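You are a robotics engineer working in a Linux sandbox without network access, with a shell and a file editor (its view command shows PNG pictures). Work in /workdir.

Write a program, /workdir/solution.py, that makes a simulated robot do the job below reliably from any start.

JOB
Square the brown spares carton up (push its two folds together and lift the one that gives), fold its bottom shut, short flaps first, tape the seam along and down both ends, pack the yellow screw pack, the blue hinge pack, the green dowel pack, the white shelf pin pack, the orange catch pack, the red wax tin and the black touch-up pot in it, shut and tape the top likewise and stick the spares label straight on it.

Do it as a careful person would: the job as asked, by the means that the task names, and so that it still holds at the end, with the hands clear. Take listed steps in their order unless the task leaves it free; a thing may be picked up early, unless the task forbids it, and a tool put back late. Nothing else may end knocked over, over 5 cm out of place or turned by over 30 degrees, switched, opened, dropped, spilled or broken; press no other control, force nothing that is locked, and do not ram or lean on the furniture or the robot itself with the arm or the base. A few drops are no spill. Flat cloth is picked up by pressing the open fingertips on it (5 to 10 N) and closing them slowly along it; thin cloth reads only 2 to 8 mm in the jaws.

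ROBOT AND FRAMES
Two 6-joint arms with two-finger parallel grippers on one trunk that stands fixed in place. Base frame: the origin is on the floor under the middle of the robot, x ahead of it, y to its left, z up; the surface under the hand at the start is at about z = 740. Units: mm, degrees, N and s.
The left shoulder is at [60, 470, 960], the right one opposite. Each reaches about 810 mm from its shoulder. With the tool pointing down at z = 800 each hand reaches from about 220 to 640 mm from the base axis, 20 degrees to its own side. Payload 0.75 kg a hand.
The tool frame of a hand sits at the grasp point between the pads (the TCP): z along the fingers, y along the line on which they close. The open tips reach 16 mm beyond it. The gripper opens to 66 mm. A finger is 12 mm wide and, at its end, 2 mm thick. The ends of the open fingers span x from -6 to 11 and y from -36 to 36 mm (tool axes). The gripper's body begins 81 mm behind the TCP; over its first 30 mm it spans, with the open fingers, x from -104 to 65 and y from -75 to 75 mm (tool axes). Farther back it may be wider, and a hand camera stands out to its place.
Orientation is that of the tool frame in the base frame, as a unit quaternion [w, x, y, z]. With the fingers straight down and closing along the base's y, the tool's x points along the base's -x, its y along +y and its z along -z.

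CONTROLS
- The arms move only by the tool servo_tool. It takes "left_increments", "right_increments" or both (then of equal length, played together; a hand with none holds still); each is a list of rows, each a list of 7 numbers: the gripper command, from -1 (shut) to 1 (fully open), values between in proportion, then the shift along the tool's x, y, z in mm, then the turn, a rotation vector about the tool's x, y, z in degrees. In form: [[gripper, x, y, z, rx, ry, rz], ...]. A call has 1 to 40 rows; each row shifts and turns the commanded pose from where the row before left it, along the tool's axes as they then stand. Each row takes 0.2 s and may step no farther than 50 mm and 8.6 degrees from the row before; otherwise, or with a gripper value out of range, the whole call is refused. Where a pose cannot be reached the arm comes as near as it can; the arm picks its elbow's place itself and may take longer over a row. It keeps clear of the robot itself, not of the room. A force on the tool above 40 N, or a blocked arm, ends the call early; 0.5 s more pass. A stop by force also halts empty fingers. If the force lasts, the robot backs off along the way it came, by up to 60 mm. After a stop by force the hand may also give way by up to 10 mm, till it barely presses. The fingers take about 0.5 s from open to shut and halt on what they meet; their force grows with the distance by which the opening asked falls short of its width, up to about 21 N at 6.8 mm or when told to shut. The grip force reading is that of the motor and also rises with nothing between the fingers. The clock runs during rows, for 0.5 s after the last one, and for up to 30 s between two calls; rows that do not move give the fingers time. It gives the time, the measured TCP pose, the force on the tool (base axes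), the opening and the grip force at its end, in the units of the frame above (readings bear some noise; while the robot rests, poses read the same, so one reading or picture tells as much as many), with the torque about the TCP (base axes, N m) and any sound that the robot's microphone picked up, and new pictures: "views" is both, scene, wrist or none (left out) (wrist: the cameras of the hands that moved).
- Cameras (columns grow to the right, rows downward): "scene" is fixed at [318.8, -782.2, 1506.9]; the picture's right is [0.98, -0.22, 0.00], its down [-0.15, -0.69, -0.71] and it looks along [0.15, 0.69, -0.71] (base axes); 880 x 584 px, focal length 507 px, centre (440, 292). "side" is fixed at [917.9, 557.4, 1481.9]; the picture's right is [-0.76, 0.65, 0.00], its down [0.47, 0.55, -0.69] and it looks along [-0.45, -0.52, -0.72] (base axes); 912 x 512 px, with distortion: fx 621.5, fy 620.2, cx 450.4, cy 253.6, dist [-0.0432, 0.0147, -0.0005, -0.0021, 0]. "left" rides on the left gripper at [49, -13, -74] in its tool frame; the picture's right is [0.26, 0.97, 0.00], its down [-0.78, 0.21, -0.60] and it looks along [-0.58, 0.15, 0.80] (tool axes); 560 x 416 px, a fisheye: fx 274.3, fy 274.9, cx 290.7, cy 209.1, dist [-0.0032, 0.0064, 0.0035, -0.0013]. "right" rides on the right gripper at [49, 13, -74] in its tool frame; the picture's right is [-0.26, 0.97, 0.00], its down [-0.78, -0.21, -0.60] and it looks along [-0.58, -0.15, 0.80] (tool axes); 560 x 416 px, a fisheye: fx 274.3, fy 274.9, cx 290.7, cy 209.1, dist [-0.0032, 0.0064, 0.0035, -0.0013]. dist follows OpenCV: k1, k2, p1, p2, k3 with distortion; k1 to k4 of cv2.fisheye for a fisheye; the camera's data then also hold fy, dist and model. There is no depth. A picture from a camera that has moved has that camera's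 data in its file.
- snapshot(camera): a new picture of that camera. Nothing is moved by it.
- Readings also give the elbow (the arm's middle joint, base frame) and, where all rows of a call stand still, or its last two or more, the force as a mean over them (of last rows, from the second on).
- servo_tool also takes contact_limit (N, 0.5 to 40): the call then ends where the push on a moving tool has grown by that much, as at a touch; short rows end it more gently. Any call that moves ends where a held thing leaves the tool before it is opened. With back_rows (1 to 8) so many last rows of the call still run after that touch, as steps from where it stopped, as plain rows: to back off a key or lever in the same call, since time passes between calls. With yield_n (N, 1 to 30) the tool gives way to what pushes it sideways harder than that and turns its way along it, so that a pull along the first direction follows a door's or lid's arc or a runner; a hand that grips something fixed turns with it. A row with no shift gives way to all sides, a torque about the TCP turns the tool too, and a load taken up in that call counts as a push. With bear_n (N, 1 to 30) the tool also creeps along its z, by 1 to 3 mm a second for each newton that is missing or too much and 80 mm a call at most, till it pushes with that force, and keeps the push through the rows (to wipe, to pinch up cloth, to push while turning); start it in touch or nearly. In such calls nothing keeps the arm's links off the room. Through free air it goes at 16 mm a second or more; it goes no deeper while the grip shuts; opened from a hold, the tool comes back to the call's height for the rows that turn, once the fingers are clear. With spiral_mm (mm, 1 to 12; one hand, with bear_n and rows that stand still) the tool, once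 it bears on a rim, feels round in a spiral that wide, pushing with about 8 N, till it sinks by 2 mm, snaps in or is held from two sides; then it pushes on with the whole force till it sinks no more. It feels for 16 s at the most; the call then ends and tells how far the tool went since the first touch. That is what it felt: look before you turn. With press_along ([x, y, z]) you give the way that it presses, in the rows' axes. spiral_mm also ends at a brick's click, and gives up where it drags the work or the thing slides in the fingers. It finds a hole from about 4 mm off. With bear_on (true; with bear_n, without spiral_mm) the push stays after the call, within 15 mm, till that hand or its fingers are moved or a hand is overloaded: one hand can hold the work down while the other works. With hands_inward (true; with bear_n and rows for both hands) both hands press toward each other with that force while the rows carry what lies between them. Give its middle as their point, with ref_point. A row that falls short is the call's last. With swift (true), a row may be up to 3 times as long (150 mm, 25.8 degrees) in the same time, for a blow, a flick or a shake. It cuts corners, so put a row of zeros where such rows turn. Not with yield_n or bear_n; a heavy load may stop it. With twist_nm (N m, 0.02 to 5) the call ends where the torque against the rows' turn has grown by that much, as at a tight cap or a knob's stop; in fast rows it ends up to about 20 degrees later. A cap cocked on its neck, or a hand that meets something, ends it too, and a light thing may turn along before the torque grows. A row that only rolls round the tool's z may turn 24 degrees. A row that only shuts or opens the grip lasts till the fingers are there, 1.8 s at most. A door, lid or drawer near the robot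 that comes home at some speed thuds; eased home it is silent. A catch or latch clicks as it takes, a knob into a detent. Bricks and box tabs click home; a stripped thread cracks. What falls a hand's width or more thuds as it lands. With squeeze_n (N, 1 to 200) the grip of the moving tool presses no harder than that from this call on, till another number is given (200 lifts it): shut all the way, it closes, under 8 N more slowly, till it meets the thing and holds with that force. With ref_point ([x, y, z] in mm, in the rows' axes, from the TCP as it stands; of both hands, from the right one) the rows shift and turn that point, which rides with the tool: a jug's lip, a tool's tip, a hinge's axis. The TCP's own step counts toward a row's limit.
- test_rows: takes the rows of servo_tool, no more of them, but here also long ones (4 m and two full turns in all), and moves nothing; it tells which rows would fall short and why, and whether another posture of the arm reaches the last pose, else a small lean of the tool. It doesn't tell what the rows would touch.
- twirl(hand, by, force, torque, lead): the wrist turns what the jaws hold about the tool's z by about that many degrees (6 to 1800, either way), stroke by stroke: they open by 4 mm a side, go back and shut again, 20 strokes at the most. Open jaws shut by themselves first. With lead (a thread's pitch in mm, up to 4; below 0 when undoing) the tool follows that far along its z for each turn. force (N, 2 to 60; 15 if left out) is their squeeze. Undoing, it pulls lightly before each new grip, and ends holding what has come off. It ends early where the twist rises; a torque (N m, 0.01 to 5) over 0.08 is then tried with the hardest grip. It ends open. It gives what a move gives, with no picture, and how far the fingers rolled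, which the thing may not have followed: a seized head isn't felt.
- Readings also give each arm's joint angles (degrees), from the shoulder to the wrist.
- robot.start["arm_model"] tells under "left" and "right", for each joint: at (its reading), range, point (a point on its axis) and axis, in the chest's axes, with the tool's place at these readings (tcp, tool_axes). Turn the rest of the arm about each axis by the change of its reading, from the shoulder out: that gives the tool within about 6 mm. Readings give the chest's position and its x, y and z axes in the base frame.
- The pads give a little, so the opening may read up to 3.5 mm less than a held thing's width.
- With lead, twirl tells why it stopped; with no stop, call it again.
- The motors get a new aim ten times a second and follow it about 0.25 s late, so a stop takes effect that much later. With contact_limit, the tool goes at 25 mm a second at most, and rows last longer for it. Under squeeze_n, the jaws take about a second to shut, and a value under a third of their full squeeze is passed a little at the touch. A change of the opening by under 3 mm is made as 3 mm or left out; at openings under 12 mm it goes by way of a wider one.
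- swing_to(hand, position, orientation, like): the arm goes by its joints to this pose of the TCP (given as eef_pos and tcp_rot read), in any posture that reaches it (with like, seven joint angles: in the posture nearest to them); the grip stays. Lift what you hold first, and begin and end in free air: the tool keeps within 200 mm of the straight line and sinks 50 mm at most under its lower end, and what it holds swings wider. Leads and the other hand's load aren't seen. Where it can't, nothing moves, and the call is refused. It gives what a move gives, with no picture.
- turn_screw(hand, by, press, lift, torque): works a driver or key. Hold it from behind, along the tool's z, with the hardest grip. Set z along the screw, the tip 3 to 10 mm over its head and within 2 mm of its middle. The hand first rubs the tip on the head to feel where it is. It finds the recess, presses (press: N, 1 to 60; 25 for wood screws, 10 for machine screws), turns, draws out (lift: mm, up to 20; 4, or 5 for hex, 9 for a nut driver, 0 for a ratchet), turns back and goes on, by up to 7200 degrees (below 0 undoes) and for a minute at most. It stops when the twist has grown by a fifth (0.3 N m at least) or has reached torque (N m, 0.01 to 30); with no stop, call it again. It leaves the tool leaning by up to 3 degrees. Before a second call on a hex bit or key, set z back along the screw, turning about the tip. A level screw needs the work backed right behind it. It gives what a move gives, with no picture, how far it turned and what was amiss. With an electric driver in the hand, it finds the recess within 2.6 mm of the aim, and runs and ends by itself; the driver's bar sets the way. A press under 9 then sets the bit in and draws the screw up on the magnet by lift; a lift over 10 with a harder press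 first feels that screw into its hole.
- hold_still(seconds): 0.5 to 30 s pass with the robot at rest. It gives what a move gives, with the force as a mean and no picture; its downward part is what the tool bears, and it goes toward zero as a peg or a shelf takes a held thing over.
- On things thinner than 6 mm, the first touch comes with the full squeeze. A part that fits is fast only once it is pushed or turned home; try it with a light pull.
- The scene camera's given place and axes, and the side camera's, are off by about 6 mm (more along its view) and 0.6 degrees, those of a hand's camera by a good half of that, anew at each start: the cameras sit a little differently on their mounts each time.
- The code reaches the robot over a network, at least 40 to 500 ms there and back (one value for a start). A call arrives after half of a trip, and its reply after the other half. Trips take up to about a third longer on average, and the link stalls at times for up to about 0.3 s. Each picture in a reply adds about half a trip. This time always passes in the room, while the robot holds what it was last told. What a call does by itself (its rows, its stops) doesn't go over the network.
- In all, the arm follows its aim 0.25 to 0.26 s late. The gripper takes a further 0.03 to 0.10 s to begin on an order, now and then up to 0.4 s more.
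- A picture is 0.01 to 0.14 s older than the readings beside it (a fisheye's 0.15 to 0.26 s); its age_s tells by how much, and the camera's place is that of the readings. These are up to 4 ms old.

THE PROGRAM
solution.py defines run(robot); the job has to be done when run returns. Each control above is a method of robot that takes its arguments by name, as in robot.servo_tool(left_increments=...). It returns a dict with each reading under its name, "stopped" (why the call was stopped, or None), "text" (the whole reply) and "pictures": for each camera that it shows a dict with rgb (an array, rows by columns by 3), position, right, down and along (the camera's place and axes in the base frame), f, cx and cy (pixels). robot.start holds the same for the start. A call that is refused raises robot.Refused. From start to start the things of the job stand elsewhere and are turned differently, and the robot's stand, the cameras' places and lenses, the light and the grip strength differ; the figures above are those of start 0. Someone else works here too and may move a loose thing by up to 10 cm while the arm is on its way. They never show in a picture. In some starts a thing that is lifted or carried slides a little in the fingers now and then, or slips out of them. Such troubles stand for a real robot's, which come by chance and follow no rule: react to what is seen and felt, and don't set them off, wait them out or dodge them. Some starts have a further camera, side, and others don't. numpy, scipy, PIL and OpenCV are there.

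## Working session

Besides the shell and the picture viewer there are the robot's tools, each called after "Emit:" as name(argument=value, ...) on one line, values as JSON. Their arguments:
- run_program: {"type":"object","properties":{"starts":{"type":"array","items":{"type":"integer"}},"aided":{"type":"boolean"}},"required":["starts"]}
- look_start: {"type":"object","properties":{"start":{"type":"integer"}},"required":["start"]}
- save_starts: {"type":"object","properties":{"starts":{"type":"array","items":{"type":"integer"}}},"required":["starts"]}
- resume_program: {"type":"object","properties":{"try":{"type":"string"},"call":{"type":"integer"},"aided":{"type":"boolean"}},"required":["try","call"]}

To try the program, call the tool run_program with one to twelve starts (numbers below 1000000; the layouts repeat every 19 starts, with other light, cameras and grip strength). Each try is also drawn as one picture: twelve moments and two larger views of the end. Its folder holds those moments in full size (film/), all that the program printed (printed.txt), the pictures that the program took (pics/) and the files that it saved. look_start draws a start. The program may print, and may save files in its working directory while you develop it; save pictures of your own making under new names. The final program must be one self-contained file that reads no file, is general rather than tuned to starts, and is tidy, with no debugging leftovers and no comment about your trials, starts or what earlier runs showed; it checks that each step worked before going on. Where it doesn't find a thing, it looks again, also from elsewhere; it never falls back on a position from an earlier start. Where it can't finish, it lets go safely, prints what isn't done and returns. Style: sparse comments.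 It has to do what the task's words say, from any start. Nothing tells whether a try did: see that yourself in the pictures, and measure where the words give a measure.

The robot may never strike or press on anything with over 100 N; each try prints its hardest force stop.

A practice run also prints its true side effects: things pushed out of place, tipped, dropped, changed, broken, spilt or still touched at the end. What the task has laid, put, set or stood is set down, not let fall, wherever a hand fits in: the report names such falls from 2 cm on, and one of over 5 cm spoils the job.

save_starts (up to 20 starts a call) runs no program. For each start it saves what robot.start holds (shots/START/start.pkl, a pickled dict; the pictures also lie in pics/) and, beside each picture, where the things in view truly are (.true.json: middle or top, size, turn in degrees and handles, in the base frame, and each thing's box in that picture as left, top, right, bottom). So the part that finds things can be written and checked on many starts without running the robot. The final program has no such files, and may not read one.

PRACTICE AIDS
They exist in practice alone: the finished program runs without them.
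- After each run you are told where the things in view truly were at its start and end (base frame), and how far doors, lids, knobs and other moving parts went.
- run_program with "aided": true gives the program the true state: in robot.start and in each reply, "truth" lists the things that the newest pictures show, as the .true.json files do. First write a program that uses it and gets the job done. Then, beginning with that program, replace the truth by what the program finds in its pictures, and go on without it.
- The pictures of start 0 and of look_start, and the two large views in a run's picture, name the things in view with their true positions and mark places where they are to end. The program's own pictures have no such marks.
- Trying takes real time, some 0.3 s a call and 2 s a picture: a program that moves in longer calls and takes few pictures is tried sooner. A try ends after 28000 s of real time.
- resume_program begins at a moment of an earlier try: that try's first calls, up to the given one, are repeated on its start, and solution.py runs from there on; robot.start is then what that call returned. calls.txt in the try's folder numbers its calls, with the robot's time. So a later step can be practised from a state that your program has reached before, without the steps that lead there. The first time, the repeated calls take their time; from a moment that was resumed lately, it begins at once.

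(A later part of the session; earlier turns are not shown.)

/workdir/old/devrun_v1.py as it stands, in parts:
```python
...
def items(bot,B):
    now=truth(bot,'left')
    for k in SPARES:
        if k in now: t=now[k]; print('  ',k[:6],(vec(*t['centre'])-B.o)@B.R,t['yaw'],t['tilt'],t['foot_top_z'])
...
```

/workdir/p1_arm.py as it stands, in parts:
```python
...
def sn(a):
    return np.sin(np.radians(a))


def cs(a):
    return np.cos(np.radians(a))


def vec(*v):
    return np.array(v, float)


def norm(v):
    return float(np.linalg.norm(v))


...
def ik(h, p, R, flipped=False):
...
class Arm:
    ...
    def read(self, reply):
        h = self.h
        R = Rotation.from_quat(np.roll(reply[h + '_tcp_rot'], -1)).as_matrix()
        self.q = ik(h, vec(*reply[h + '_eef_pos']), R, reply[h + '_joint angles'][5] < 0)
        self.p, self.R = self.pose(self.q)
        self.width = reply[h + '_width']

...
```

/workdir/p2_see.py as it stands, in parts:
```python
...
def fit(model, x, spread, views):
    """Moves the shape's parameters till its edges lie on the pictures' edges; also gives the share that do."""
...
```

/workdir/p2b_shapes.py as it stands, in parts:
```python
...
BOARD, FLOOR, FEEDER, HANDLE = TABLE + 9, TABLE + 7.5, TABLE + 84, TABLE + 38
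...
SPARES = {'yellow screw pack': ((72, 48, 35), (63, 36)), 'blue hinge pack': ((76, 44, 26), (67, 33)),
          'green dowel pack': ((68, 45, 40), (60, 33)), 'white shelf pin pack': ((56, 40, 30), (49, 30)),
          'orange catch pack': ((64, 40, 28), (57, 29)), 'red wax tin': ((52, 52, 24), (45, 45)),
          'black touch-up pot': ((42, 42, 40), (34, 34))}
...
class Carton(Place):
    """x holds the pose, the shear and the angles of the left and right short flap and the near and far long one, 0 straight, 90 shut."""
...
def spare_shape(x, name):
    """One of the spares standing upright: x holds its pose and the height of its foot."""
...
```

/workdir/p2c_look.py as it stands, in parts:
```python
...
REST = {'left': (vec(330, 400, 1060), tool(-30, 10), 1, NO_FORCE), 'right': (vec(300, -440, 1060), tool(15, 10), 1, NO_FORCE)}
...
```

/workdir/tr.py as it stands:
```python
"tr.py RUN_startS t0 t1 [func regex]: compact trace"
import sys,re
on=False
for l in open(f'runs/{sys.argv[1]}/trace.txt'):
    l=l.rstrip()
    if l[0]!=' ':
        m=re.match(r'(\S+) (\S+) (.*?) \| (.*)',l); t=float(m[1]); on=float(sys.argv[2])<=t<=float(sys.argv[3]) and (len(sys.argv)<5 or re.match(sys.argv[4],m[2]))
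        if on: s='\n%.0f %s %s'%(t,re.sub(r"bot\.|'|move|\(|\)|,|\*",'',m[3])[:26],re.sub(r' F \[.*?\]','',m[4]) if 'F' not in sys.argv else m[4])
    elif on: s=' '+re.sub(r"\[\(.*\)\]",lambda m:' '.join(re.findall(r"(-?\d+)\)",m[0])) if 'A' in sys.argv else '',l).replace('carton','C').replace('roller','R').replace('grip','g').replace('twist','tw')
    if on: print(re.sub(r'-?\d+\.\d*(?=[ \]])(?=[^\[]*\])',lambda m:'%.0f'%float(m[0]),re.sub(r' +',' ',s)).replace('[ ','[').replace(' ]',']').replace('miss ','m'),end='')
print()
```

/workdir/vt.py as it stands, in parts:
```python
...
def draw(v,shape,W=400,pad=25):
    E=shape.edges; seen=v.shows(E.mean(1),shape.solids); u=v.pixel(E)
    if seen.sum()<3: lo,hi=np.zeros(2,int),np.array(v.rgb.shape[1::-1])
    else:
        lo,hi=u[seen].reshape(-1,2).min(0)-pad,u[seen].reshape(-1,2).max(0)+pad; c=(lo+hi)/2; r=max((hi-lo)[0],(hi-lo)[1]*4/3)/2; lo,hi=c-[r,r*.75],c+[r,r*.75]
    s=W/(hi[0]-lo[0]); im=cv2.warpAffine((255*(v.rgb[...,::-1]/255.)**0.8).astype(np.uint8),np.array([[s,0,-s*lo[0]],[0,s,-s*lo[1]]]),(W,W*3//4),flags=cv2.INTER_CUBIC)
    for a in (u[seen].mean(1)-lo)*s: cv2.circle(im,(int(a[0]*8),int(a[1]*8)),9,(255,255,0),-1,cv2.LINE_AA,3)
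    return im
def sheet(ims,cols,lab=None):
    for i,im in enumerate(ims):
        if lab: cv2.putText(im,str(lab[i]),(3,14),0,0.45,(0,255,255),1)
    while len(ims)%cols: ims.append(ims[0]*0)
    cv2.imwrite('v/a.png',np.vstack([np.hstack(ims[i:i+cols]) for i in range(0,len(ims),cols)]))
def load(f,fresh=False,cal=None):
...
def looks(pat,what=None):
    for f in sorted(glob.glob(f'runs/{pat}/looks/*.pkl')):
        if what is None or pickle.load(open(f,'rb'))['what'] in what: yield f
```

```bash
cd /workdir && export OMP_NUM_THREADS=1 && cat > t31.py <<'E'
exec(open('vt.py').read())
rng=np.random.default_rng(0); out=[]
for f in looks(sys.argv[1],['confirm carton']):
    bot,views,d=load(f); x=vec(*d['guess']); C=Carton(x,*d['carton']); 
    if C.flat: C=Carton(x,'bottom',True)
    row=[]; t=time.process_time()
    for k in range(4):
        a=rng.uniform(0,360); r=(0,20,45,90)[k]; g=x.copy(); g[:2]+=r*vec(cs(a),sn(a)); g[2]+=rng.normal(0,3)*(k>0)
        y,sharp=fit(C.shape,g,(4,4,2),views); row.append((sharp,norm(y[:2]-g[:2]),norm(y[:2]-x[:2])))
    print(f[5:16],d['step'][0],d['step'][1][:7],' '.join('%.2f/%2.0f/%2.0f'%r for r in row),'%.1f'%((time.process_time()-t)/4),flush=True)
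E
python t31.py '065_start[05]' > /tmp/a.txt & python t31.py '065_start[238]' > /tmp/b.txt; wait; cat /tmp/a.txt /tmp/b.txt | sort -k2,2n -s
```

```text
065_start0/ 1 square 0.55/ 1/ 1 0.51/19/ 1 0.07/ 8/39 0.05/ 2/92 0.1
065_start0/ 1 square 0.69/ 0/ 0 0.66/19/ 1 0.06/ 1/44 0.25/ 3/90 0.1
065_start5/ 1 square 0.71/ 1/ 1 0.65/20/ 1 0.22/ 7/44 0.02/ 0/90 0.1
065_start5/ 1 square 0.81/ 1/ 1 0.81/19/ 2 0.28/ 4/48 0.08/ 2/89 0.1
065_start2/ 1 square 0.68/ 0/ 0 0.24/ 2/20 0.12/12/43 0.05/ 2/92 0.1
065_start2/ 1 square 0.74/ 1/ 1 0.73/19/ 1 0.06/ 0/45 0.27/ 6/91 0.1
065_start3/ 1 square 0.69/ 1/ 1 0.32/ 4/20 0.38/ 8/51 0.08/ 6/95 0.1
065_start3/ 1 square 0.79/ 1/ 1 0.78/21/ 1 0.35/16/41 0.17/ 9/91 0.1
065_start8/ 1 square 0.53/ 1/ 1 0.10/ 3/17 0.25/10/39 0.10/ 2/91 0.0
065_start8/ 1 square 0.62/ 1/ 1 0.50/18/ 5 0.21/ 1/45 0.35/ 6/89 0.1
065_start0/ 2 stand 0.57/ 0/ 0 0.56/20/ 0 0.16/10/43 0.06/ 2/92 0.2
065_start5/ 2 stand 0.55/ 1/ 1 0.50/20/ 1 0.14/ 3/43 0.11/ 8/90 0.1
065_start2/ 2 stand 0.44/ 1/ 1 0.43/18/ 3 0.21/ 7/41 0.03/ 3/88 0.1
065_start3/ 2 stand 0.64/ 1/ 1 0.66/19/ 1 0.15/12/39 0.08/13/92 0.1
065_start8/ 2 stand 0.56/ 1/ 1 0.56/19/ 1 0.23/19/30 0.04/ 1/91 0.1
065_start0/ 3 short_f 0.47/ 1/ 1 0.45/17/ 3 0.08/ 4/47 0.06/ 5/92 0.2
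065_start5/ 3 short_f 0.48/ 1/ 1 0.39/ 9/12 0.16/11/37 0.21/ 9/89 0.1
065_start2/ 3 short_f 0.46/ 1/ 1 0.29/ 3/17 0.12/ 8/46 0.10/ 4/94 0.2
065_start3/ 3 short_f 0.47/ 1/ 1 0.25/10/10 0.16/ 4/41 0.11/ 3/93 0.1
065_start8/ 3 short_f 0.37/ 2/ 2 0.17/ 2/19 0.09/ 3/47 0.09/ 5/90 0.1
065_start0/ 4 to_tapi 0.62/ 0/ 0 0.62/20/ 0 0.19/ 5/43 0.08/ 4/89 0.2
065_start5/ 4 to_tapi 0.60/ 1/ 1 0.44/14/ 7 0.18/16/38 0.14/ 9/82 0.1
065_start5/ 4 to_tapi 0.62/ 1/ 1 0.61/19/ 1 0.20/16/46 0.12/ 6/88 0.1
065_start2/ 4 to_tapi 0.62/ 0/ 0 0.37/ 7/13 0.23/ 5/42 0.06/ 4/94 0.2
065_start2/ 4 to_tapi 0.60/ 1/ 1 0.54/19/ 1 0.12/10/35 0.22/ 9/82 0.2
065_start3/ 4 to_tapi 0.54/ 1/ 1 0.34/ 3/21 0.16/12/37 0.14/ 4/94 0.2
065_start3/ 4 to_tapi 0.57/ 0/ 0 0.33/ 6/14 0.29/13/56 0.25/ 7/84 0.1
065_start8/ 4 to_tapi 0.47/ 2/ 2 0.22/12/10 0.15/10/36 0.12/11/87 0.1
065_start0/ 5 seal 0.56/ 0/ 0 0.54/20/ 0 0.23/ 8/42 0.13/ 6/91 0.2
065_start5/ 5 seal 0.62/ 1/ 1 0.63/19/ 1 0.14/ 6/43 0.09/ 4/90 0.1
065_start2/ 5 seal 0.66/ 0/ 0 0.66/20/ 0 0.33/12/45 0.07/ 5/90 0.1
065_start3/ 5 seal 0.68/ 0/ 0 0.67/19/ 1 0.13/ 7/45 0.12/ 5/93 0.2
065_start8/ 5 seal 0.62/ 0/ 0 0.61/20/ 0 0.08/ 5/41 0.10/ 4/92 0.1
065_start0/ 6 turn_ov 0.47/ 1/ 1 0.46/19/ 2 0.16/10/47 0.06/ 6/94 0.1
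065_start0/ 6 turn_ov 0.55/ 1/ 1 0.53/20/ 0 0.04/ 3/45 0.08/11/100 0.1
065_start5/ 6 turn_ov 0.57/ 2/ 2 0.56/21/ 1 0.13/ 7/38 0.15/ 8/97 0.1
065_start5/ 6 turn_ov 0.74/ 1/ 1 0.70/18/ 2 0.04/ 2/44 0.01/ 1/91 0.1
065_start5/ 6 turn_ov 0.69/ 1/ 1 0.45/17/ 3 0.06/ 1/45 0.05/ 7/90 0.1
065_start5/ 6 turn_ov 0.65/ 2/ 2 0.26/ 9/12 0.08/ 3/43 0.13/ 8/86 0.1
065_start5/ 6 turn_ov 0.68/ 2/ 2 0.63/18/ 3 0.07/ 2/47 0.09/ 5/86 0.1
065_start2/ 6 turn_ov 0.48/ 0/ 0 0.24/ 8/19 0.18/ 5/44 0.09/ 8/98 0.1
065_start2/ 6 turn_ov 0.52/ 4/ 4 0.43/16/ 6 0.07/ 4/42 0.15/ 0/90 0.1
065_start3/ 6 turn_ov 0.46/ 1/ 1 0.21/11/ 9 0.11/ 4/45 0.13/ 7/88 0.1
065_start3/ 6 turn_ov 0.60/ 1/ 1 0.33/13/23 0.09/ 3/44 0.14/ 5/88 0.1
065_start8/ 6 turn_ov 0.49/ 0/ 0 0.18/ 1/19 0.07/ 6/47 0.14/ 6/88 0.1
065_start8/ 6 turn_ov 0.48/ 1/ 1 0.48/18/ 3 0.09/ 4/49 0.13/ 7/88 0.1
065_start8/ 6 turn_ov 0.49/ 1/ 1 0.30/ 4/24 0.13/ 4/41 0.05/ 4/94 0.1
065_start8/ 6 turn_ov 0.48/ 2/ 2 0.28/ 9/24 0.24/ 8/44 0.07/ 5/94 0.1
065_start8/ 6 turn_ov 0.49/ 2/ 2 0.25/ 8/24 0.15/ 8/50 0.07/ 5/91 0.1
065_start0/ 7 stand 0.47/ 0/ 0 0.46/17/ 4 0.05/ 9/54 0.06/ 6/92 0.1
065_start5/ 7 stand 0.60/ 1/ 1 0.59/19/ 1 0.20/10/45 0.18/18/101 0.1
065_start2/ 7 stand 0.54/ 1/ 1 0.33/11/11 0.05/ 1/45 0.15/ 6/96 0.1
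065_start3/ 7 stand 0.69/ 2/ 2 0.64/20/ 1 0.20/ 5/41 0.26/ 8/95 0.1
065_start0/ 8 spread 0.58/ 1/ 1 0.55/20/ 0 0.12/ 7/48 0.12/10/98 0.1
065_start0/ 8 spread 0.66/ 1/ 1 0.63/18/ 2 0.13/ 7/39 0.14/ 6/87 0.1
065_start5/ 8 spread 0.61/ 1/ 1 0.27/ 8/19 0.12/11/35 0.05/ 1/89 0.1
065_start5/ 8 spread 0.55/ 0/ 0 0.36/ 2/18 0.18/ 0/45 0.21/ 5/91 0.1
065_start5/ 8 spread 0.58/ 1/ 1 0.59/20/ 0 0.14/ 9/38 0.17/ 6/95 0.1
065_start2/ 8 spread 0.55/ 1/ 1 0.28/ 5/23 0.13/ 5/42 0.12/ 3/88 0.1
065_start2/ 8 spread 0.57/ 1/ 1 0.34/ 8/13 0.25/ 4/46 0.17/ 9/91 0.1
065_start3/ 8 spread 0.50/ 2/ 2 0.44/16/ 7 0.13/ 7/44 0.14/ 1/90 0.1
065_start3/ 8 spread 0.55/ 1/ 1 0.50/18/ 2 0.20/ 7/40 0.13/ 2/88 0.1
065_start0/ 17 short_f 0.49/ 1/ 1 0.46/17/ 3 0.22/10/36 0.16/11/82 0.1
065_start5/ 17 short_f 0.53/ 2/ 2 0.19/ 7/13 0.21/ 2/45 0.09/ 5/85 0.1
065_start2/ 17 short_f 0.47/ 3/ 3 0.44/17/ 3 0.18/ 3/44 0.10/ 6/88 0.1
065_start3/ 17 short_f 0.60/ 1/ 1 0.60/19/ 1 0.11/ 6/50 0.19/ 4/89 0.1
065_start0/ 18 to_tapi 0.59/ 1/ 1 0.60/20/ 1 0.22/ 9/37 0.14/12/80 0.1
065_start5/ 18 to_tapi 0.61/ 2/ 2 0.61/18/ 2 0.20/ 2/47 0.09/ 4/91 0.1
065_start2/ 18 to_tapi 0.60/ 1/ 1 0.59/20/ 1 0.17/12/45 0.12/10/99 0.1
065_start3/ 18 to_tapi 0.63/ 1/ 1 0.62/19/ 1 0.29/18/46 0.18/14/93 0.1
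065_start0/ 19 seal 0.61/ 1/ 1 0.36/ 7/13 0.05/ 2/45 0.10/ 5/88 0.1
065_start5/ 19 seal 0.63/ 1/ 1 0.62/20/ 1 0.12/ 1/46 0.23/ 8/98 0.1
065_start2/ 19 seal 0.64/ 0/ 0 0.64/19/ 1 0.30/ 5/40 0.08/ 4/87 0.1
065_start3/ 19 seal 0.68/ 0/ 0 0.68/20/ 0 0.19/ 6/46 0.10/ 5/90 0.1
```

```bash
cd /workdir && export OMP_NUM_THREADS=1 && cat > t32.py <<'E'
exec(open('vt.py').read())
ims=[];lab=[]
for s in (3,6):
    f=[f for f in looks(f'065_start{s}',['trouble']) if pickle.load(open(f,'rb'))['step'][0]==20][0]; bot,views,d=load(f)
    for v in views:
        if v.name=='left': continue
        ims.append(cv2.resize(v.rgb[...,::-1],(520,370),interpolation=cv2.INTER_AREA)); lab.append(f'{s} {v.name}')
sheet(ims,3,lab)
rng=np.random.default_rng(0); R={}
for f in looks('065_start*'):
    d=pickle.load(open(f,'rb'))
    if not d['what'].startswith('confirm') or 'carton' in d['what']: continue
    bot,views,d=load(f); x=vec(*d['guess']); name=d['what'][8:]; model={'label':label_shape,'tape gun':lying_gun}.get(name,lambda x:spare_shape(x,name)); row=[]
    for k in range(4):
        a=rng.uniform(0,360); r=(0,20,45,90)[k]; g=x.copy(); g[:2]+=r*vec(cs(a),sn(a))
        y,sharp=fit(model,g,(4,4,2),views); row.append((sharp,norm(y[:2]-g[:2])))
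    R.setdefault(name,[]).append(row)
for k,v in R.items(): print(k,*('| '+' '.join('%.2f/%.0f'%tuple(r) for r in np.array(v)[:,i]) for i in (0,1,2)))
E
python t32.py
```

```text
tape gun | 0.63/0 0.72/0 0.34/1 0.62/1 0.60/1 0.70/1 0.13/2 0.72/2 0.73/1 0.74/3 0.34/1 | 0.21/2 0.27/1 0.13/4 0.35/5 0.25/4 0.33/1 0.09/6 0.44/13 0.29/8 0.29/3 0.15/4 | 0.22/8 0.19/5 0.13/6 0.24/5 0.21/6 0.13/5 0.07/5 0.30/12 0.10/3 0.28/4 0.13/1
yellow screw pack | 0.67/1 0.69/1 0.71/2 0.59/1 0.64/1 | 0.15/1 0.17/6 0.44/3 0.46/1 0.36/0 | 0.26/1 0.45/5 0.25/7 0.22/5 0.12/4
blue hinge pack | 0.74/0 0.81/0 0.74/0 0.67/1 0.64/0 | 0.15/5 0.15/3 0.52/1 0.21/4 0.34/1 | 0.26/1 0.15/3 0.23/1 0.20/1 0.34/3
green dowel pack | 0.67/1 0.66/2 0.51/2 0.72/1 0.42/2 | 0.19/3 0.13/4 0.22/4 0.15/5 0.17/7 | 0.19/4 0.13/4 0.16/1 0.21/2 0.24/4
white shelf pin pack | 0.62/0 0.69/1 0.66/0 0.00/0 0.64/0 0.68/1 | 0.31/5 0.22/2 0.34/4 0.02/1 0.19/5 0.38/4 | 0.22/6 0.17/6 0.16/0 0.04/2 0.07/1 0.27/4
orange catch pack | 0.66/0 0.64/1 0.66/2 0.65/1 0.66/1 | 0.17/4 0.19/1 0.41/4 0.18/3 0.25/6 | 0.25/1 0.08/1 0.16/4 0.08/1 0.21/1
red wax tin | 0.47/4 0.37/4 0.36/3 0.37/3 0.39/5 | 0.13/7 0.09/4 0.14/6 0.22/6 0.11/4 | 0.10/1 0.17/6 0.09/1 0.07/2 0.12/6
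black touch-up pot | 0.55/2 0.50/2 0.51/2 0.44/2 0.51/2 | 0.10/1 0.09/1 0.15/6 0.10/2 0.09/4 | 0.05/1 0.02/1 0.06/3 0.15/3 0.04/2
label | 0.65/0 0.82/1 0.65/1 0.68/2 0.77/1 | 0.17/1 0.53/2 0.53/6 0.40/12 0.37/7 | 0.20/7 0.50/16 0.17/5 0.34/8 0.16/2
```

View /workdir/v/a.png

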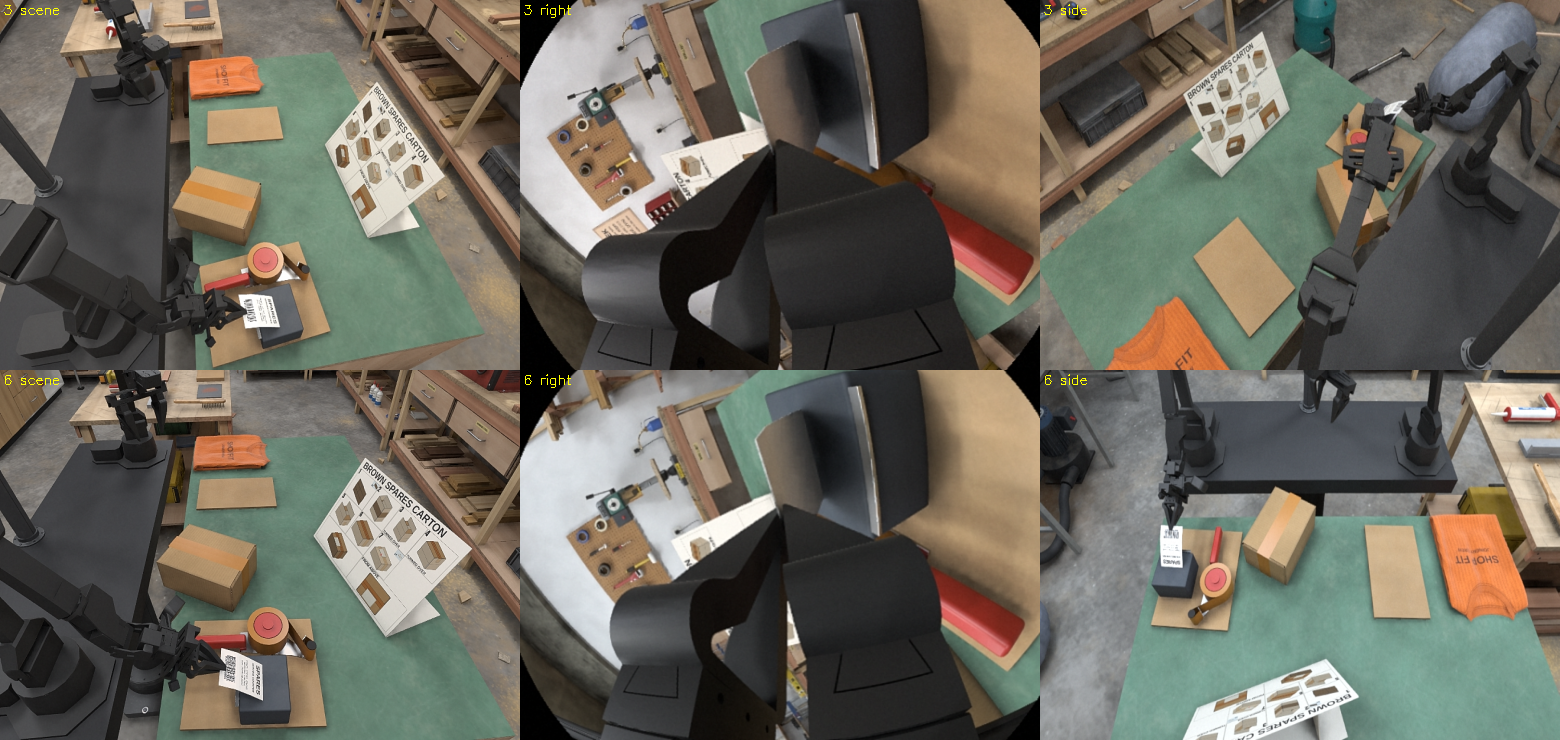

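```bash
cd /workdir && export OMP_NUM_THREADS=1 && cat > t33.py <<'E'
exec(open('vt.py').read())
for s in (3,5,6):
    L=list(looks(f'065_start{s}')); D=[pickle.load(open(f,'rb')) for f in L]
    i=[i for i,d in enumerate(D) if d['what']=='trouble' and d['step'][0]==20][0]; x=D[i-1]['guess']; bot,views,d=load(L[i])
    print('label gone',fit(label_shape,x,(4,4,2),[v for v in views if v.name!='left'])[1],fit(label_shape,x,(4,4,2),[v for v in views if v.name=='right'])[1])
R={}; ims=[]
for f in looks('06[45]_start*',list(SPARES)):
    bot,views,d=load(f); name=d['what']
    if d.get('true') is None or 'x' not in d: continue
    x=d['x']; y=fit(partial(spare_shape,name=name),(*x[:3],BOARD),(6,6,8*('pack' in name)),views)[0]
    R.setdefault(name,[]).append(np.r_[(x-d['true'])[[0,1,3]],(y-d['true'])[:2]])
    if 'pack' not in name and len(R[name])<3: ims+=[draw(views[0],spare_shape(x,name)),draw(views[0],spare_shape(y,name))]
for k,v in R.items(): print(k,len(v),np.mean(v,0),np.std(v,0))
sheet(ims,4)
E
python t33.py
```

```text
label gone 0.10077519379844961 0.013513513513513514
label gone 0.01485148514851485 0.0
label gone 0.09022556390977443 0.0
yellow screw pack 5 [ 0.4 -1.  -0.8  0.4 -0.6] [3.  1.5 1.2 3.  1.3]
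blue hinge pack 5 [ 1.3 -0.8 -0.5  1.3 -0.8] [2.7 1.  0.7 2.7 1.1]
green dowel pack 5 [ 0.4 -2.4 -3.1  0.4 -0.8] [2.7 1.6 1.  2.7 1.4]
white shelf pin pack 6 [ 1.4 -0.7  1.   1.4 -0.7] [2.8 1.3 0.8 2.7 1.3]
orange catch pack 5 [ 0.2 -0.9 -0.6  0.2 -0.5] [3.4 1.6 1.4 3.4 1. ]
red wax tin 5 [ 1.  -5.7 -5.9  0.8 -2.4] [3.3 1.4 0.4 3.5 1.4]
black touch-up pot 5 [ 0.6 -3.9 -3.9  0.4 -1.7] [3.  1.2 0.4 3.1 1.3]
```

View /workdir/v/a.png

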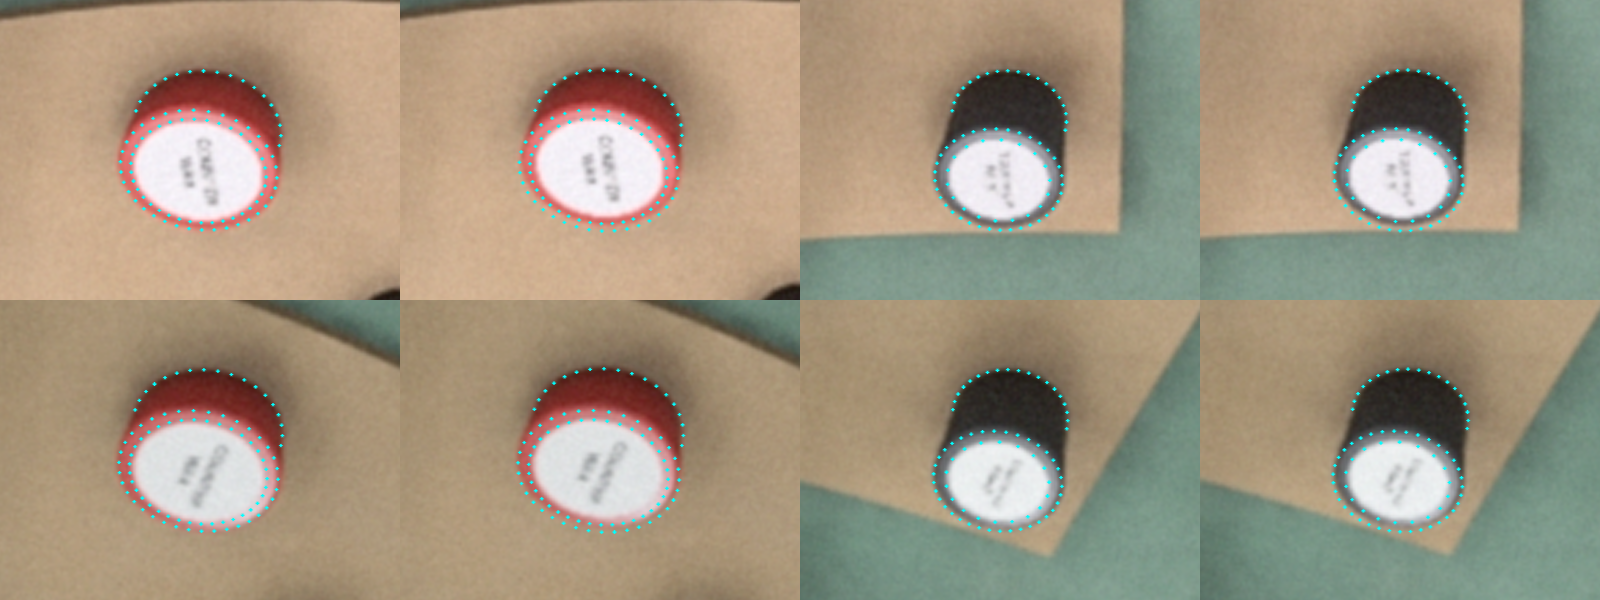

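```bash
cd /workdir && export OMP_NUM_THREADS=1 && python tr.py 065_start3 1738 1800 | cut -c1-220 | head -30; cat dry.py; cat > t34.py <<'E'
exec(open('vt.py').read())
L=list(looks('065_start3')); 
for f in L[-16:]:
    bot,views,d=load(f); print(d['what'],round(d['t']),bot.right.q+bot.right.offset,bot.right.p)
E
python t34.py
```

```text
1738 right nipL -46 10 nipL -50 r [383 -504 873] m[0 1 1] w 0.0
1740 right nipL -50 65 step=10 r [384 -505 898] m[1 0 1] w 0.0
1747 go{h: None None min1 arm.w l [224 17 1132] m[-2 -3 0] w 65.7 | r [385 -505 900] m[2 -0 2] w 0.0
1748 h shiftedh up Z - back a r [366 -506 913] m[0 1 1] w 0.0
1750 h shiftedh up Z - back a r [349 -508 934] m[0 1 3] w 0.0
1753 h shiftedh up Z - back a r [349 -509 984] m[0 -0 2] w 0.0
1755 h shiftedh up Z - back a r [348 -510 1034] m[-0 -1 3] w 0.0
1758 h shiftedh up Z - back a r [348 -509 1084] m[-1 -1 2] w 0.0
1765 withdrawbot post l [306 139 1070] m[1 1 0] w 65.7 | r [447 -389 1070] m[2 -1 0] w 65.9
1779 go{h: None None min1 arm.w l [306 138 1071] m[2 -0 2] w 65.7 | r [448 -388 1071] m[2 -1 2] w 65.9
1791 withdrawbot post l [308 138 1070] m[3 -0 1] w 65.7 | r [446 -387 1070] m[0 0 0] w 65.9
"dry.py LAYOUTS [noise]: kinematic stand-in; prints joint margins and clearances per step (worst over layouts)"
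from scipy.spatial.distance import cdist
import pickle,sys,os,numpy as np,lays,traceback
for _f in ['p1_arm.py','p2_see.py','p2b_shapes.py','p2c_look.py','p3_job.py','p4_run.py']: exec(compile(open(_f).read(),_f,'exec'))
np.set_printoptions(precision=0,suppress=True,linewidth=200)
BODY=np.array([(x,y,z) for x in(-20,20) for y in(-75,-37,0,37,75) for z in(-70,-97)]+[(62,y,z) for y in(-25,25) for z in(-66,-88)]+[(x,y,z) for x in(-110,-70) for y in(-21,21) for z in(-95,-132)]+[(42*cs(a),42*sn(a),z) for a in range(0,360,45) for z in(-110,-170,-235)],float)
def fingers(w): return np.array([(x*(6+.38*d),s*(w/2+2+.38*d),16-d) for d in(0,15,30,45,64) for x in(-1,0,1) for s in(-1,1)])
def dist(P,o):
    v=(P-o[0])@rot(Z,o[2]); d=np.abs(v)-o[1] if o[3]=='b' else np.c_[np.hypot(v[:,0],v[:,1])-o[1][0],np.abs(v[:,2])-o[1][2]]
    return (np.linalg.norm(np.maximum(d,0),axis=1)+np.minimum(d.max(1),0)).min()
class Fake:
    class Refused(Exception): pass
    def __init__(s,n):
        s.start=pickle.load(open(f'shots/{n}/start.pkl','rb')); s.pose={h:[vec(*s.start[h+'_eef_pos']),Rotation.from_quat(np.roll(s.start[h+'_tcp_rot'],-1)).as_matrix()] for h in HANDS}; s.t=s.n=s.pics=0; s.fl={h:False for h in HANDS}; s.w=3; s.g={h:66 for h in HANDS}; s.log={}
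        s.T=T={**lays.things(0),**lays.things(n)}; t=T['spares label']; s.L=L=Place((*t['centre'][:2],t['yaw']+90),FEEDER); s.G=G=Place((*L.at(-91,118,0)[:2],L.yaw+2),HANDLE)
        s.obs={'plat':(vec(0,0,500),vec(170,900,333),0,'b'),'roll':(G.at(131,29,0),vec(55,55,29),0,'c'),'nose':(G.at(205,-20,0),vec(42,22,30),G.yaw,'b'),'handle':(G.at(8,0,0),vec(64,12,14),G.yaw,'b'),'feeder':(L.at(28,0,-40),vec(60,59,38),L.yaw,'b'),'sheet':(vec(790,30,850),vec(100,220,130),0,'b'),'table':(vec(600,0,700),vec(385,900,40),0,'b')}
        for k in SPARES: t=T[k]; s.obs[k.split()[0]]=(vec(*t['centre']),vec(*t['size'])/2,t['yaw'],'b' if 'pack' in k else 'c')
    def rep(s):
        r={'t':s.t,'stopped':None,'heard':'rip'}; s.n+=1
        for h,(p,R) in s.pose.items():
            q=ik(h,p,R,s.fl[h]); r.update({h+'_eef_pos':p,h+'_tcp_rot':np.roll(Rotation.from_matrix(R).as_quat(),1),h+'_joint angles':np.insert(q*JOINT_SIGN[h],2,0),h+'_width':s.w+(s.n%2*2 if getattr(s,'pry',0) else 0)})
        return r
    def note(s,k,v): s.log[k]=min(s.log.get(k,999),v)
    def servo_tool(s,**k):
        for i in range(max(len(k.get(h+'_increments',[])) for h in HANDS)):
            PP=[]
            for h in HANDS:
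                r=k[h+'_increments'][i] if h+'_increments' in k else None
                if r:
                    assert norm(r[1:4])<50 and norm(r[4:])<8.6,(h,r)
                    p,R=s.pose[h]; s.pose[h]=[p+R@r[1:4],R@spin(r[4:])]; s.g[h]=33*(r[0]+1)
                p,R=s.pose[h]; B=p+BODY@R.T; P=np.vstack([B,p+fingers(s.g[h])@R.T]); PP.append(P)
                if r:
                    q=ik(h,p,R,s.fl[h]); m=np.r_[np.minimum(q-LOW,HIGH-q)]; s.note(h[0]+'q%d'%(m.argmin()+1),m.min()*2); s.note(h[0]+'sing',abs(q[4])*1.5)
                    for name,o in s.obs.items(): s.note(h[0]+':'+name,dist(B if name=='table' else P,o))
            s.note('hands',cdist(*PP).min()); s.t+=0.2
        s.t+=0.5; return s.rep()
    def swing_to(s,hand,position,orientation,like): s.pose[hand]=[vec(*position),Rotation.from_quat(np.roll(orientation,-1)).as_matrix()]; s.fl[hand]=like[5]<0; return s.rep()
    def hold_still(s,seconds): s.t+=seconds; return s.rep()
def shoot(bot,cams): F.pics+=len(cams); return []
def balance(*a): pass
Arm.miss=np.zeros(3)
def calibrate(bot,v): return {k:999 for k in bot.mount}
class Room:
    def __init__(s,*a): s.edge=EDGE
    def about(s,pose,a,b): P=Place(pose,0); return min((P.at(u,v,0)-F.L.o)@F.L.b-205 for u in a for v in b)
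def see_grip(bot,gun): gun.splay=int(os.environ.get('SP',33))
def fit(*a): return 0,1
def confirm(*a): F.pics+=3
def taped(bot,C): withdraw(bot, around(C.o - 30 * Z)[1]); return True
def locate_spares(bot,names):
    for post in above('left', vec(440, 320, BOARD), 400): withdraw(bot,post)
    return {n:Place((*F.T[n]['centre'][:2],F.T[n]['yaw']),BOARD) for n in names}
def see_spare(bot,name,P,posts): return Place(find(bot,name,0,(*P.pose,BOARD),0,posts),BOARD)
_tape=tape
def tape(*a): F.pry=1; _tape(*a); F.pry=0
def find(bot,what,model,guess,spread,posts,*a,**k):
    for post in posts[:1+ALT]+posts[:ALT]:
        if post: withdraw(bot,post)
    F.pics+=4; x=vec(*guess); F.w=22 if what=='tape gun' else 3
    if what in SPARES: F.w=SPARES[what][0][1]; F.obs.pop(what.split()[0],0)
    elif what=='label' and x[3]==FEEDER: x[:3]=F.L.pose
    elif what=='flat carton' and x[0]==430: t=F.T['brown spares carton']; x[:3]=*t['centre'][:2],t['yaw']
    elif 'carton' in what: x[:3]+=rng.uniform(-1,1,3)*NOISE*vec(1,1,.3)*(.4 if 'flat' in what else 1)
    return x
NOISE=float(sys.argv[2]); ALT=int(os.environ.get('ALT',0)); W={}
for n in eval(sys.argv[1]):
    rng=np.random.default_rng(n); EDGE=(220,255,293)[n%3]; F=Fake(n); job=Job(F)
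    for i,step in enumerate(s for w in job.plan().values() for s in w):
        name=getattr(step,'__name__','pack'); i=9 if name=='pack' else i
        F.log={}
        try: step()
        except (Stuck,AssertionError) as e: print(n,EDGE,i,name,e,[(f.name,f.lineno) for f in traceback.extract_tb(e.__traceback__) if 'p3' in f.filename or 'p2c' in f.filename][:2]); break
        for k,v in F.log.items(): W.setdefault((i,name),{}).setdefault(k,[]).append((round(v),n))
    print(n,'t%.0f calls%d pics%d'%(F.t,F.n,F.pics),end='; ')
print()
for s,d in W.items(): print(*s,*['%s=%d@%d'%(k,*min(v)) for k,v in d.items() if min(v)[0]<16])
label 1709 [-10.4  -7.  108.8   2.8  74.4 -30.8] [ 386.2 -519.  1005.3]
confirm label 1724 [-23.   14.  164.6 -28.2 -58.2 -89.4] [ 359.  -508.7  836. ]
trouble 1740 [-19.   -6.5 160.  -36.1 -37.  -72.3] [ 384.  -504.9  898.3]
carton 1765 [  -2.1   11.8   78.1 -151.6 -100.3   70.8] [ 447.2 -388.6 1069.6]
label 1765 [  -2.1   11.8   78.1 -151.6 -100.3   70.8] [ 447.2 -388.6 1069.6]
label 1765 [  -2.1   11.8   78.1 -151.6 -100.3   70.8] [ 447.2 -388.6 1069.6]
trouble 1765 [  -2.1   11.8   78.1 -151.6 -100.3   70.8] [ 447.2 -388.6 1069.6]
carton 1791 [  -1.7   11.9   77.9   28.2  100.7 -109. ] [ 446.3 -387.2 1069.6]
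label 1808 [-20.9  -1.   89.3   5.1  90.8 -80.5] [ 400.9 -579.7 1072. ]
label 1818 [ 47.1   4.   78.7   1.2  91.7 -12.4] [ 326.5 -174.8 1094.7]
trouble 1818 [ 47.1   4.   78.7   1.2  91.7 -12.4] [ 326.5 -174.8 1094.7]
carton 1835 [  -1.8   11.9   78.    28.2  100.4 -108.9] [ 447.2 -387.3 1069. ]
label 1852 [-21.   -0.8  89.    5.   91.  -80.7] [ 401.4 -580.2 1072.4]
label 1858 [55.4 11.3 81.1 -2.5 83.2 36. ] [ 311.5 -117.8 1031.1]
carton 1904 [  -1.6   11.8   78.1   28.1  100.5 -109. ] [ 446.  -386.8 1069.4]
label 1915 [55.5 11.5 81.  -2.6 83.  35.9] [ 311.7 -116.6 1030. ]
```

```bash
cd /workdir && export OMP_NUM_THREADS=1 && grep -n -E "swing|refus" runs/065_start6/calls.txt | tail -8; grep -n -E "swing|refus" runs/065_start3/calls.txt | tail -12; grep -n -E "swing|refus" runs/065_start0/calls.txt | tail -5; python tr.py 065_start6 1610 1800 | cut -c1-220 | head -30; cat > t34.py <<'E'
exec(open('vt.py').read())
for s in (6,3):
  for f in list(looks(f'065_start{s}',['trouble']))[-3:]:
    bot,views,d=load(f); print(d['what'],round(d['t']),bot.right.q,bot.right.p,bot.left.q,bot.left.p)
print(ik('left',*REST['left'][:2]),ik('right',*REST['right'][:2]))
E
python t34.py
```

```text
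1:1 0.9 s swing_to
2:2 2.0 s swing_to
591:591 1593.0 s swing_to
612:612 1626.0 s swing_to
621:621 1648.8 s swing_to
627:627 1655.9 s swing_to
633:633 1662.4 s swing_to
1:1 1.0 s swing_to
2:2 2.2 s swing_to
143:143 429.2 s swing_to
144:144 431.6 s swing_to
606:606 1718.7 s swing_to
629:629 1760.1 s swing_to
640:640 1780.8 s swing_to
641:641 1785.6 s swing_to
660:660 1827.2 s swing_to
661:661 1829.3 s swing_to
679:679 1897.7 s swing_to
1:1 0.9 s swing_to
2:2 2.0 s swing_to
598:598 1665.3 s swing_to
637:637 1777.0 s swing_to

1611 right nipL -46 10 nipL -50 r [398 -489 873] m[1 0 1] w 0.0
1613 right nipL -50 65 step=10 r [398 -490 898] m[2 -1 1] w 0.0
1618 go{h: None None min1 arm.w l [229 25 1131] m[-0 -3 0] w 66.0 | r [399 -490 899] m[2 -1 2] w 0.0
1619 h shiftedh up Z - back a r [381 -489 914] m[2 -1 2] w 0.0
1621 h shiftedh up Z - back a r [363 -487 935] m[1 -0 3] w 0.0
1624 h shiftedh up Z - back a r [362 -488 983] m[-0 -1 2] w 0.0
1631 go{h: None None min1 arm.w l [330 399 1057] m[-0 -1 -3] w 66.0 | r [362 -489 985] m[0 -2 4] w 0.0
1646 h shiftedh up Z - back a r [346 -487 1002] m[1 -1 6] w 0.0
1648 h shiftedh up Z - back a r [327 -484 1020] m[-0 0 3] w 0.0
1655 go{h: None None min1 arm.w l [330 400 1059] m[-0 -0 -1] w 66.0 | r [328 -484 1022] m[0 1 6] w 0.0
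1661 go{h: None None min1 arm.w l [330 400 1058] m[0 0 -2] w 66.0 | r [328 -484 1023] m[1 0 7] w 0.0
trouble 1626 [  -2.6  -36.2  157.2   24.6   -3.  -112. ] [ 361.9 -488.8  984.1] [-12.8 -21.1 112.5  -2.7  77.9  16.9] [ 330.5  399.  1055.5]
trouble 1649 [ -1.5 -51.7 156.  173.4 -16.6  99.4] [ 326.9 -484.1 1020.2] [-12.6 -21.8 112.6  -2.9  77.8  17.2] [ 329.5  399.7 1058.3]
trouble 1656 [ -1.2 -51.6 155.7 172.4 -16.7 100.5] [ 327.8 -483.7 1022.2] [-12.5 -21.7 112.7  -3.   77.7  17.2] [ 329.2  399.7 1057.4]
trouble 1740 [-18.6  -6.6 160.  -36.3 -37.3 -73.3] [ 384.  -504.9  898.3] [-72.2  17.9  53.2   6.3  95.3 -24.3] [ 223.9   17.4 1131.9]
trouble 1765 [  -1.7   11.7   78.2 -151.8 -100.6   69.9] [ 447.2 -388.6 1069.6] [-45.3  -5.7  99.7 -18.   63.   36.6] [ 306.   139.  1069.5]
trouble 1818 [ 47.5   3.9  78.8   1.   91.4 -13.3] [ 326.5 -174.8 1094.7] [-45.5  -5.3  99.1 -18.   62.5  36.6] [ 308.3  135.1 1071.7]
[-12.4 -21.5 112.3  -3.1  79.6  17.9] [  5.8 -28.8 117.8   1.6  81.1  -9.3]
```

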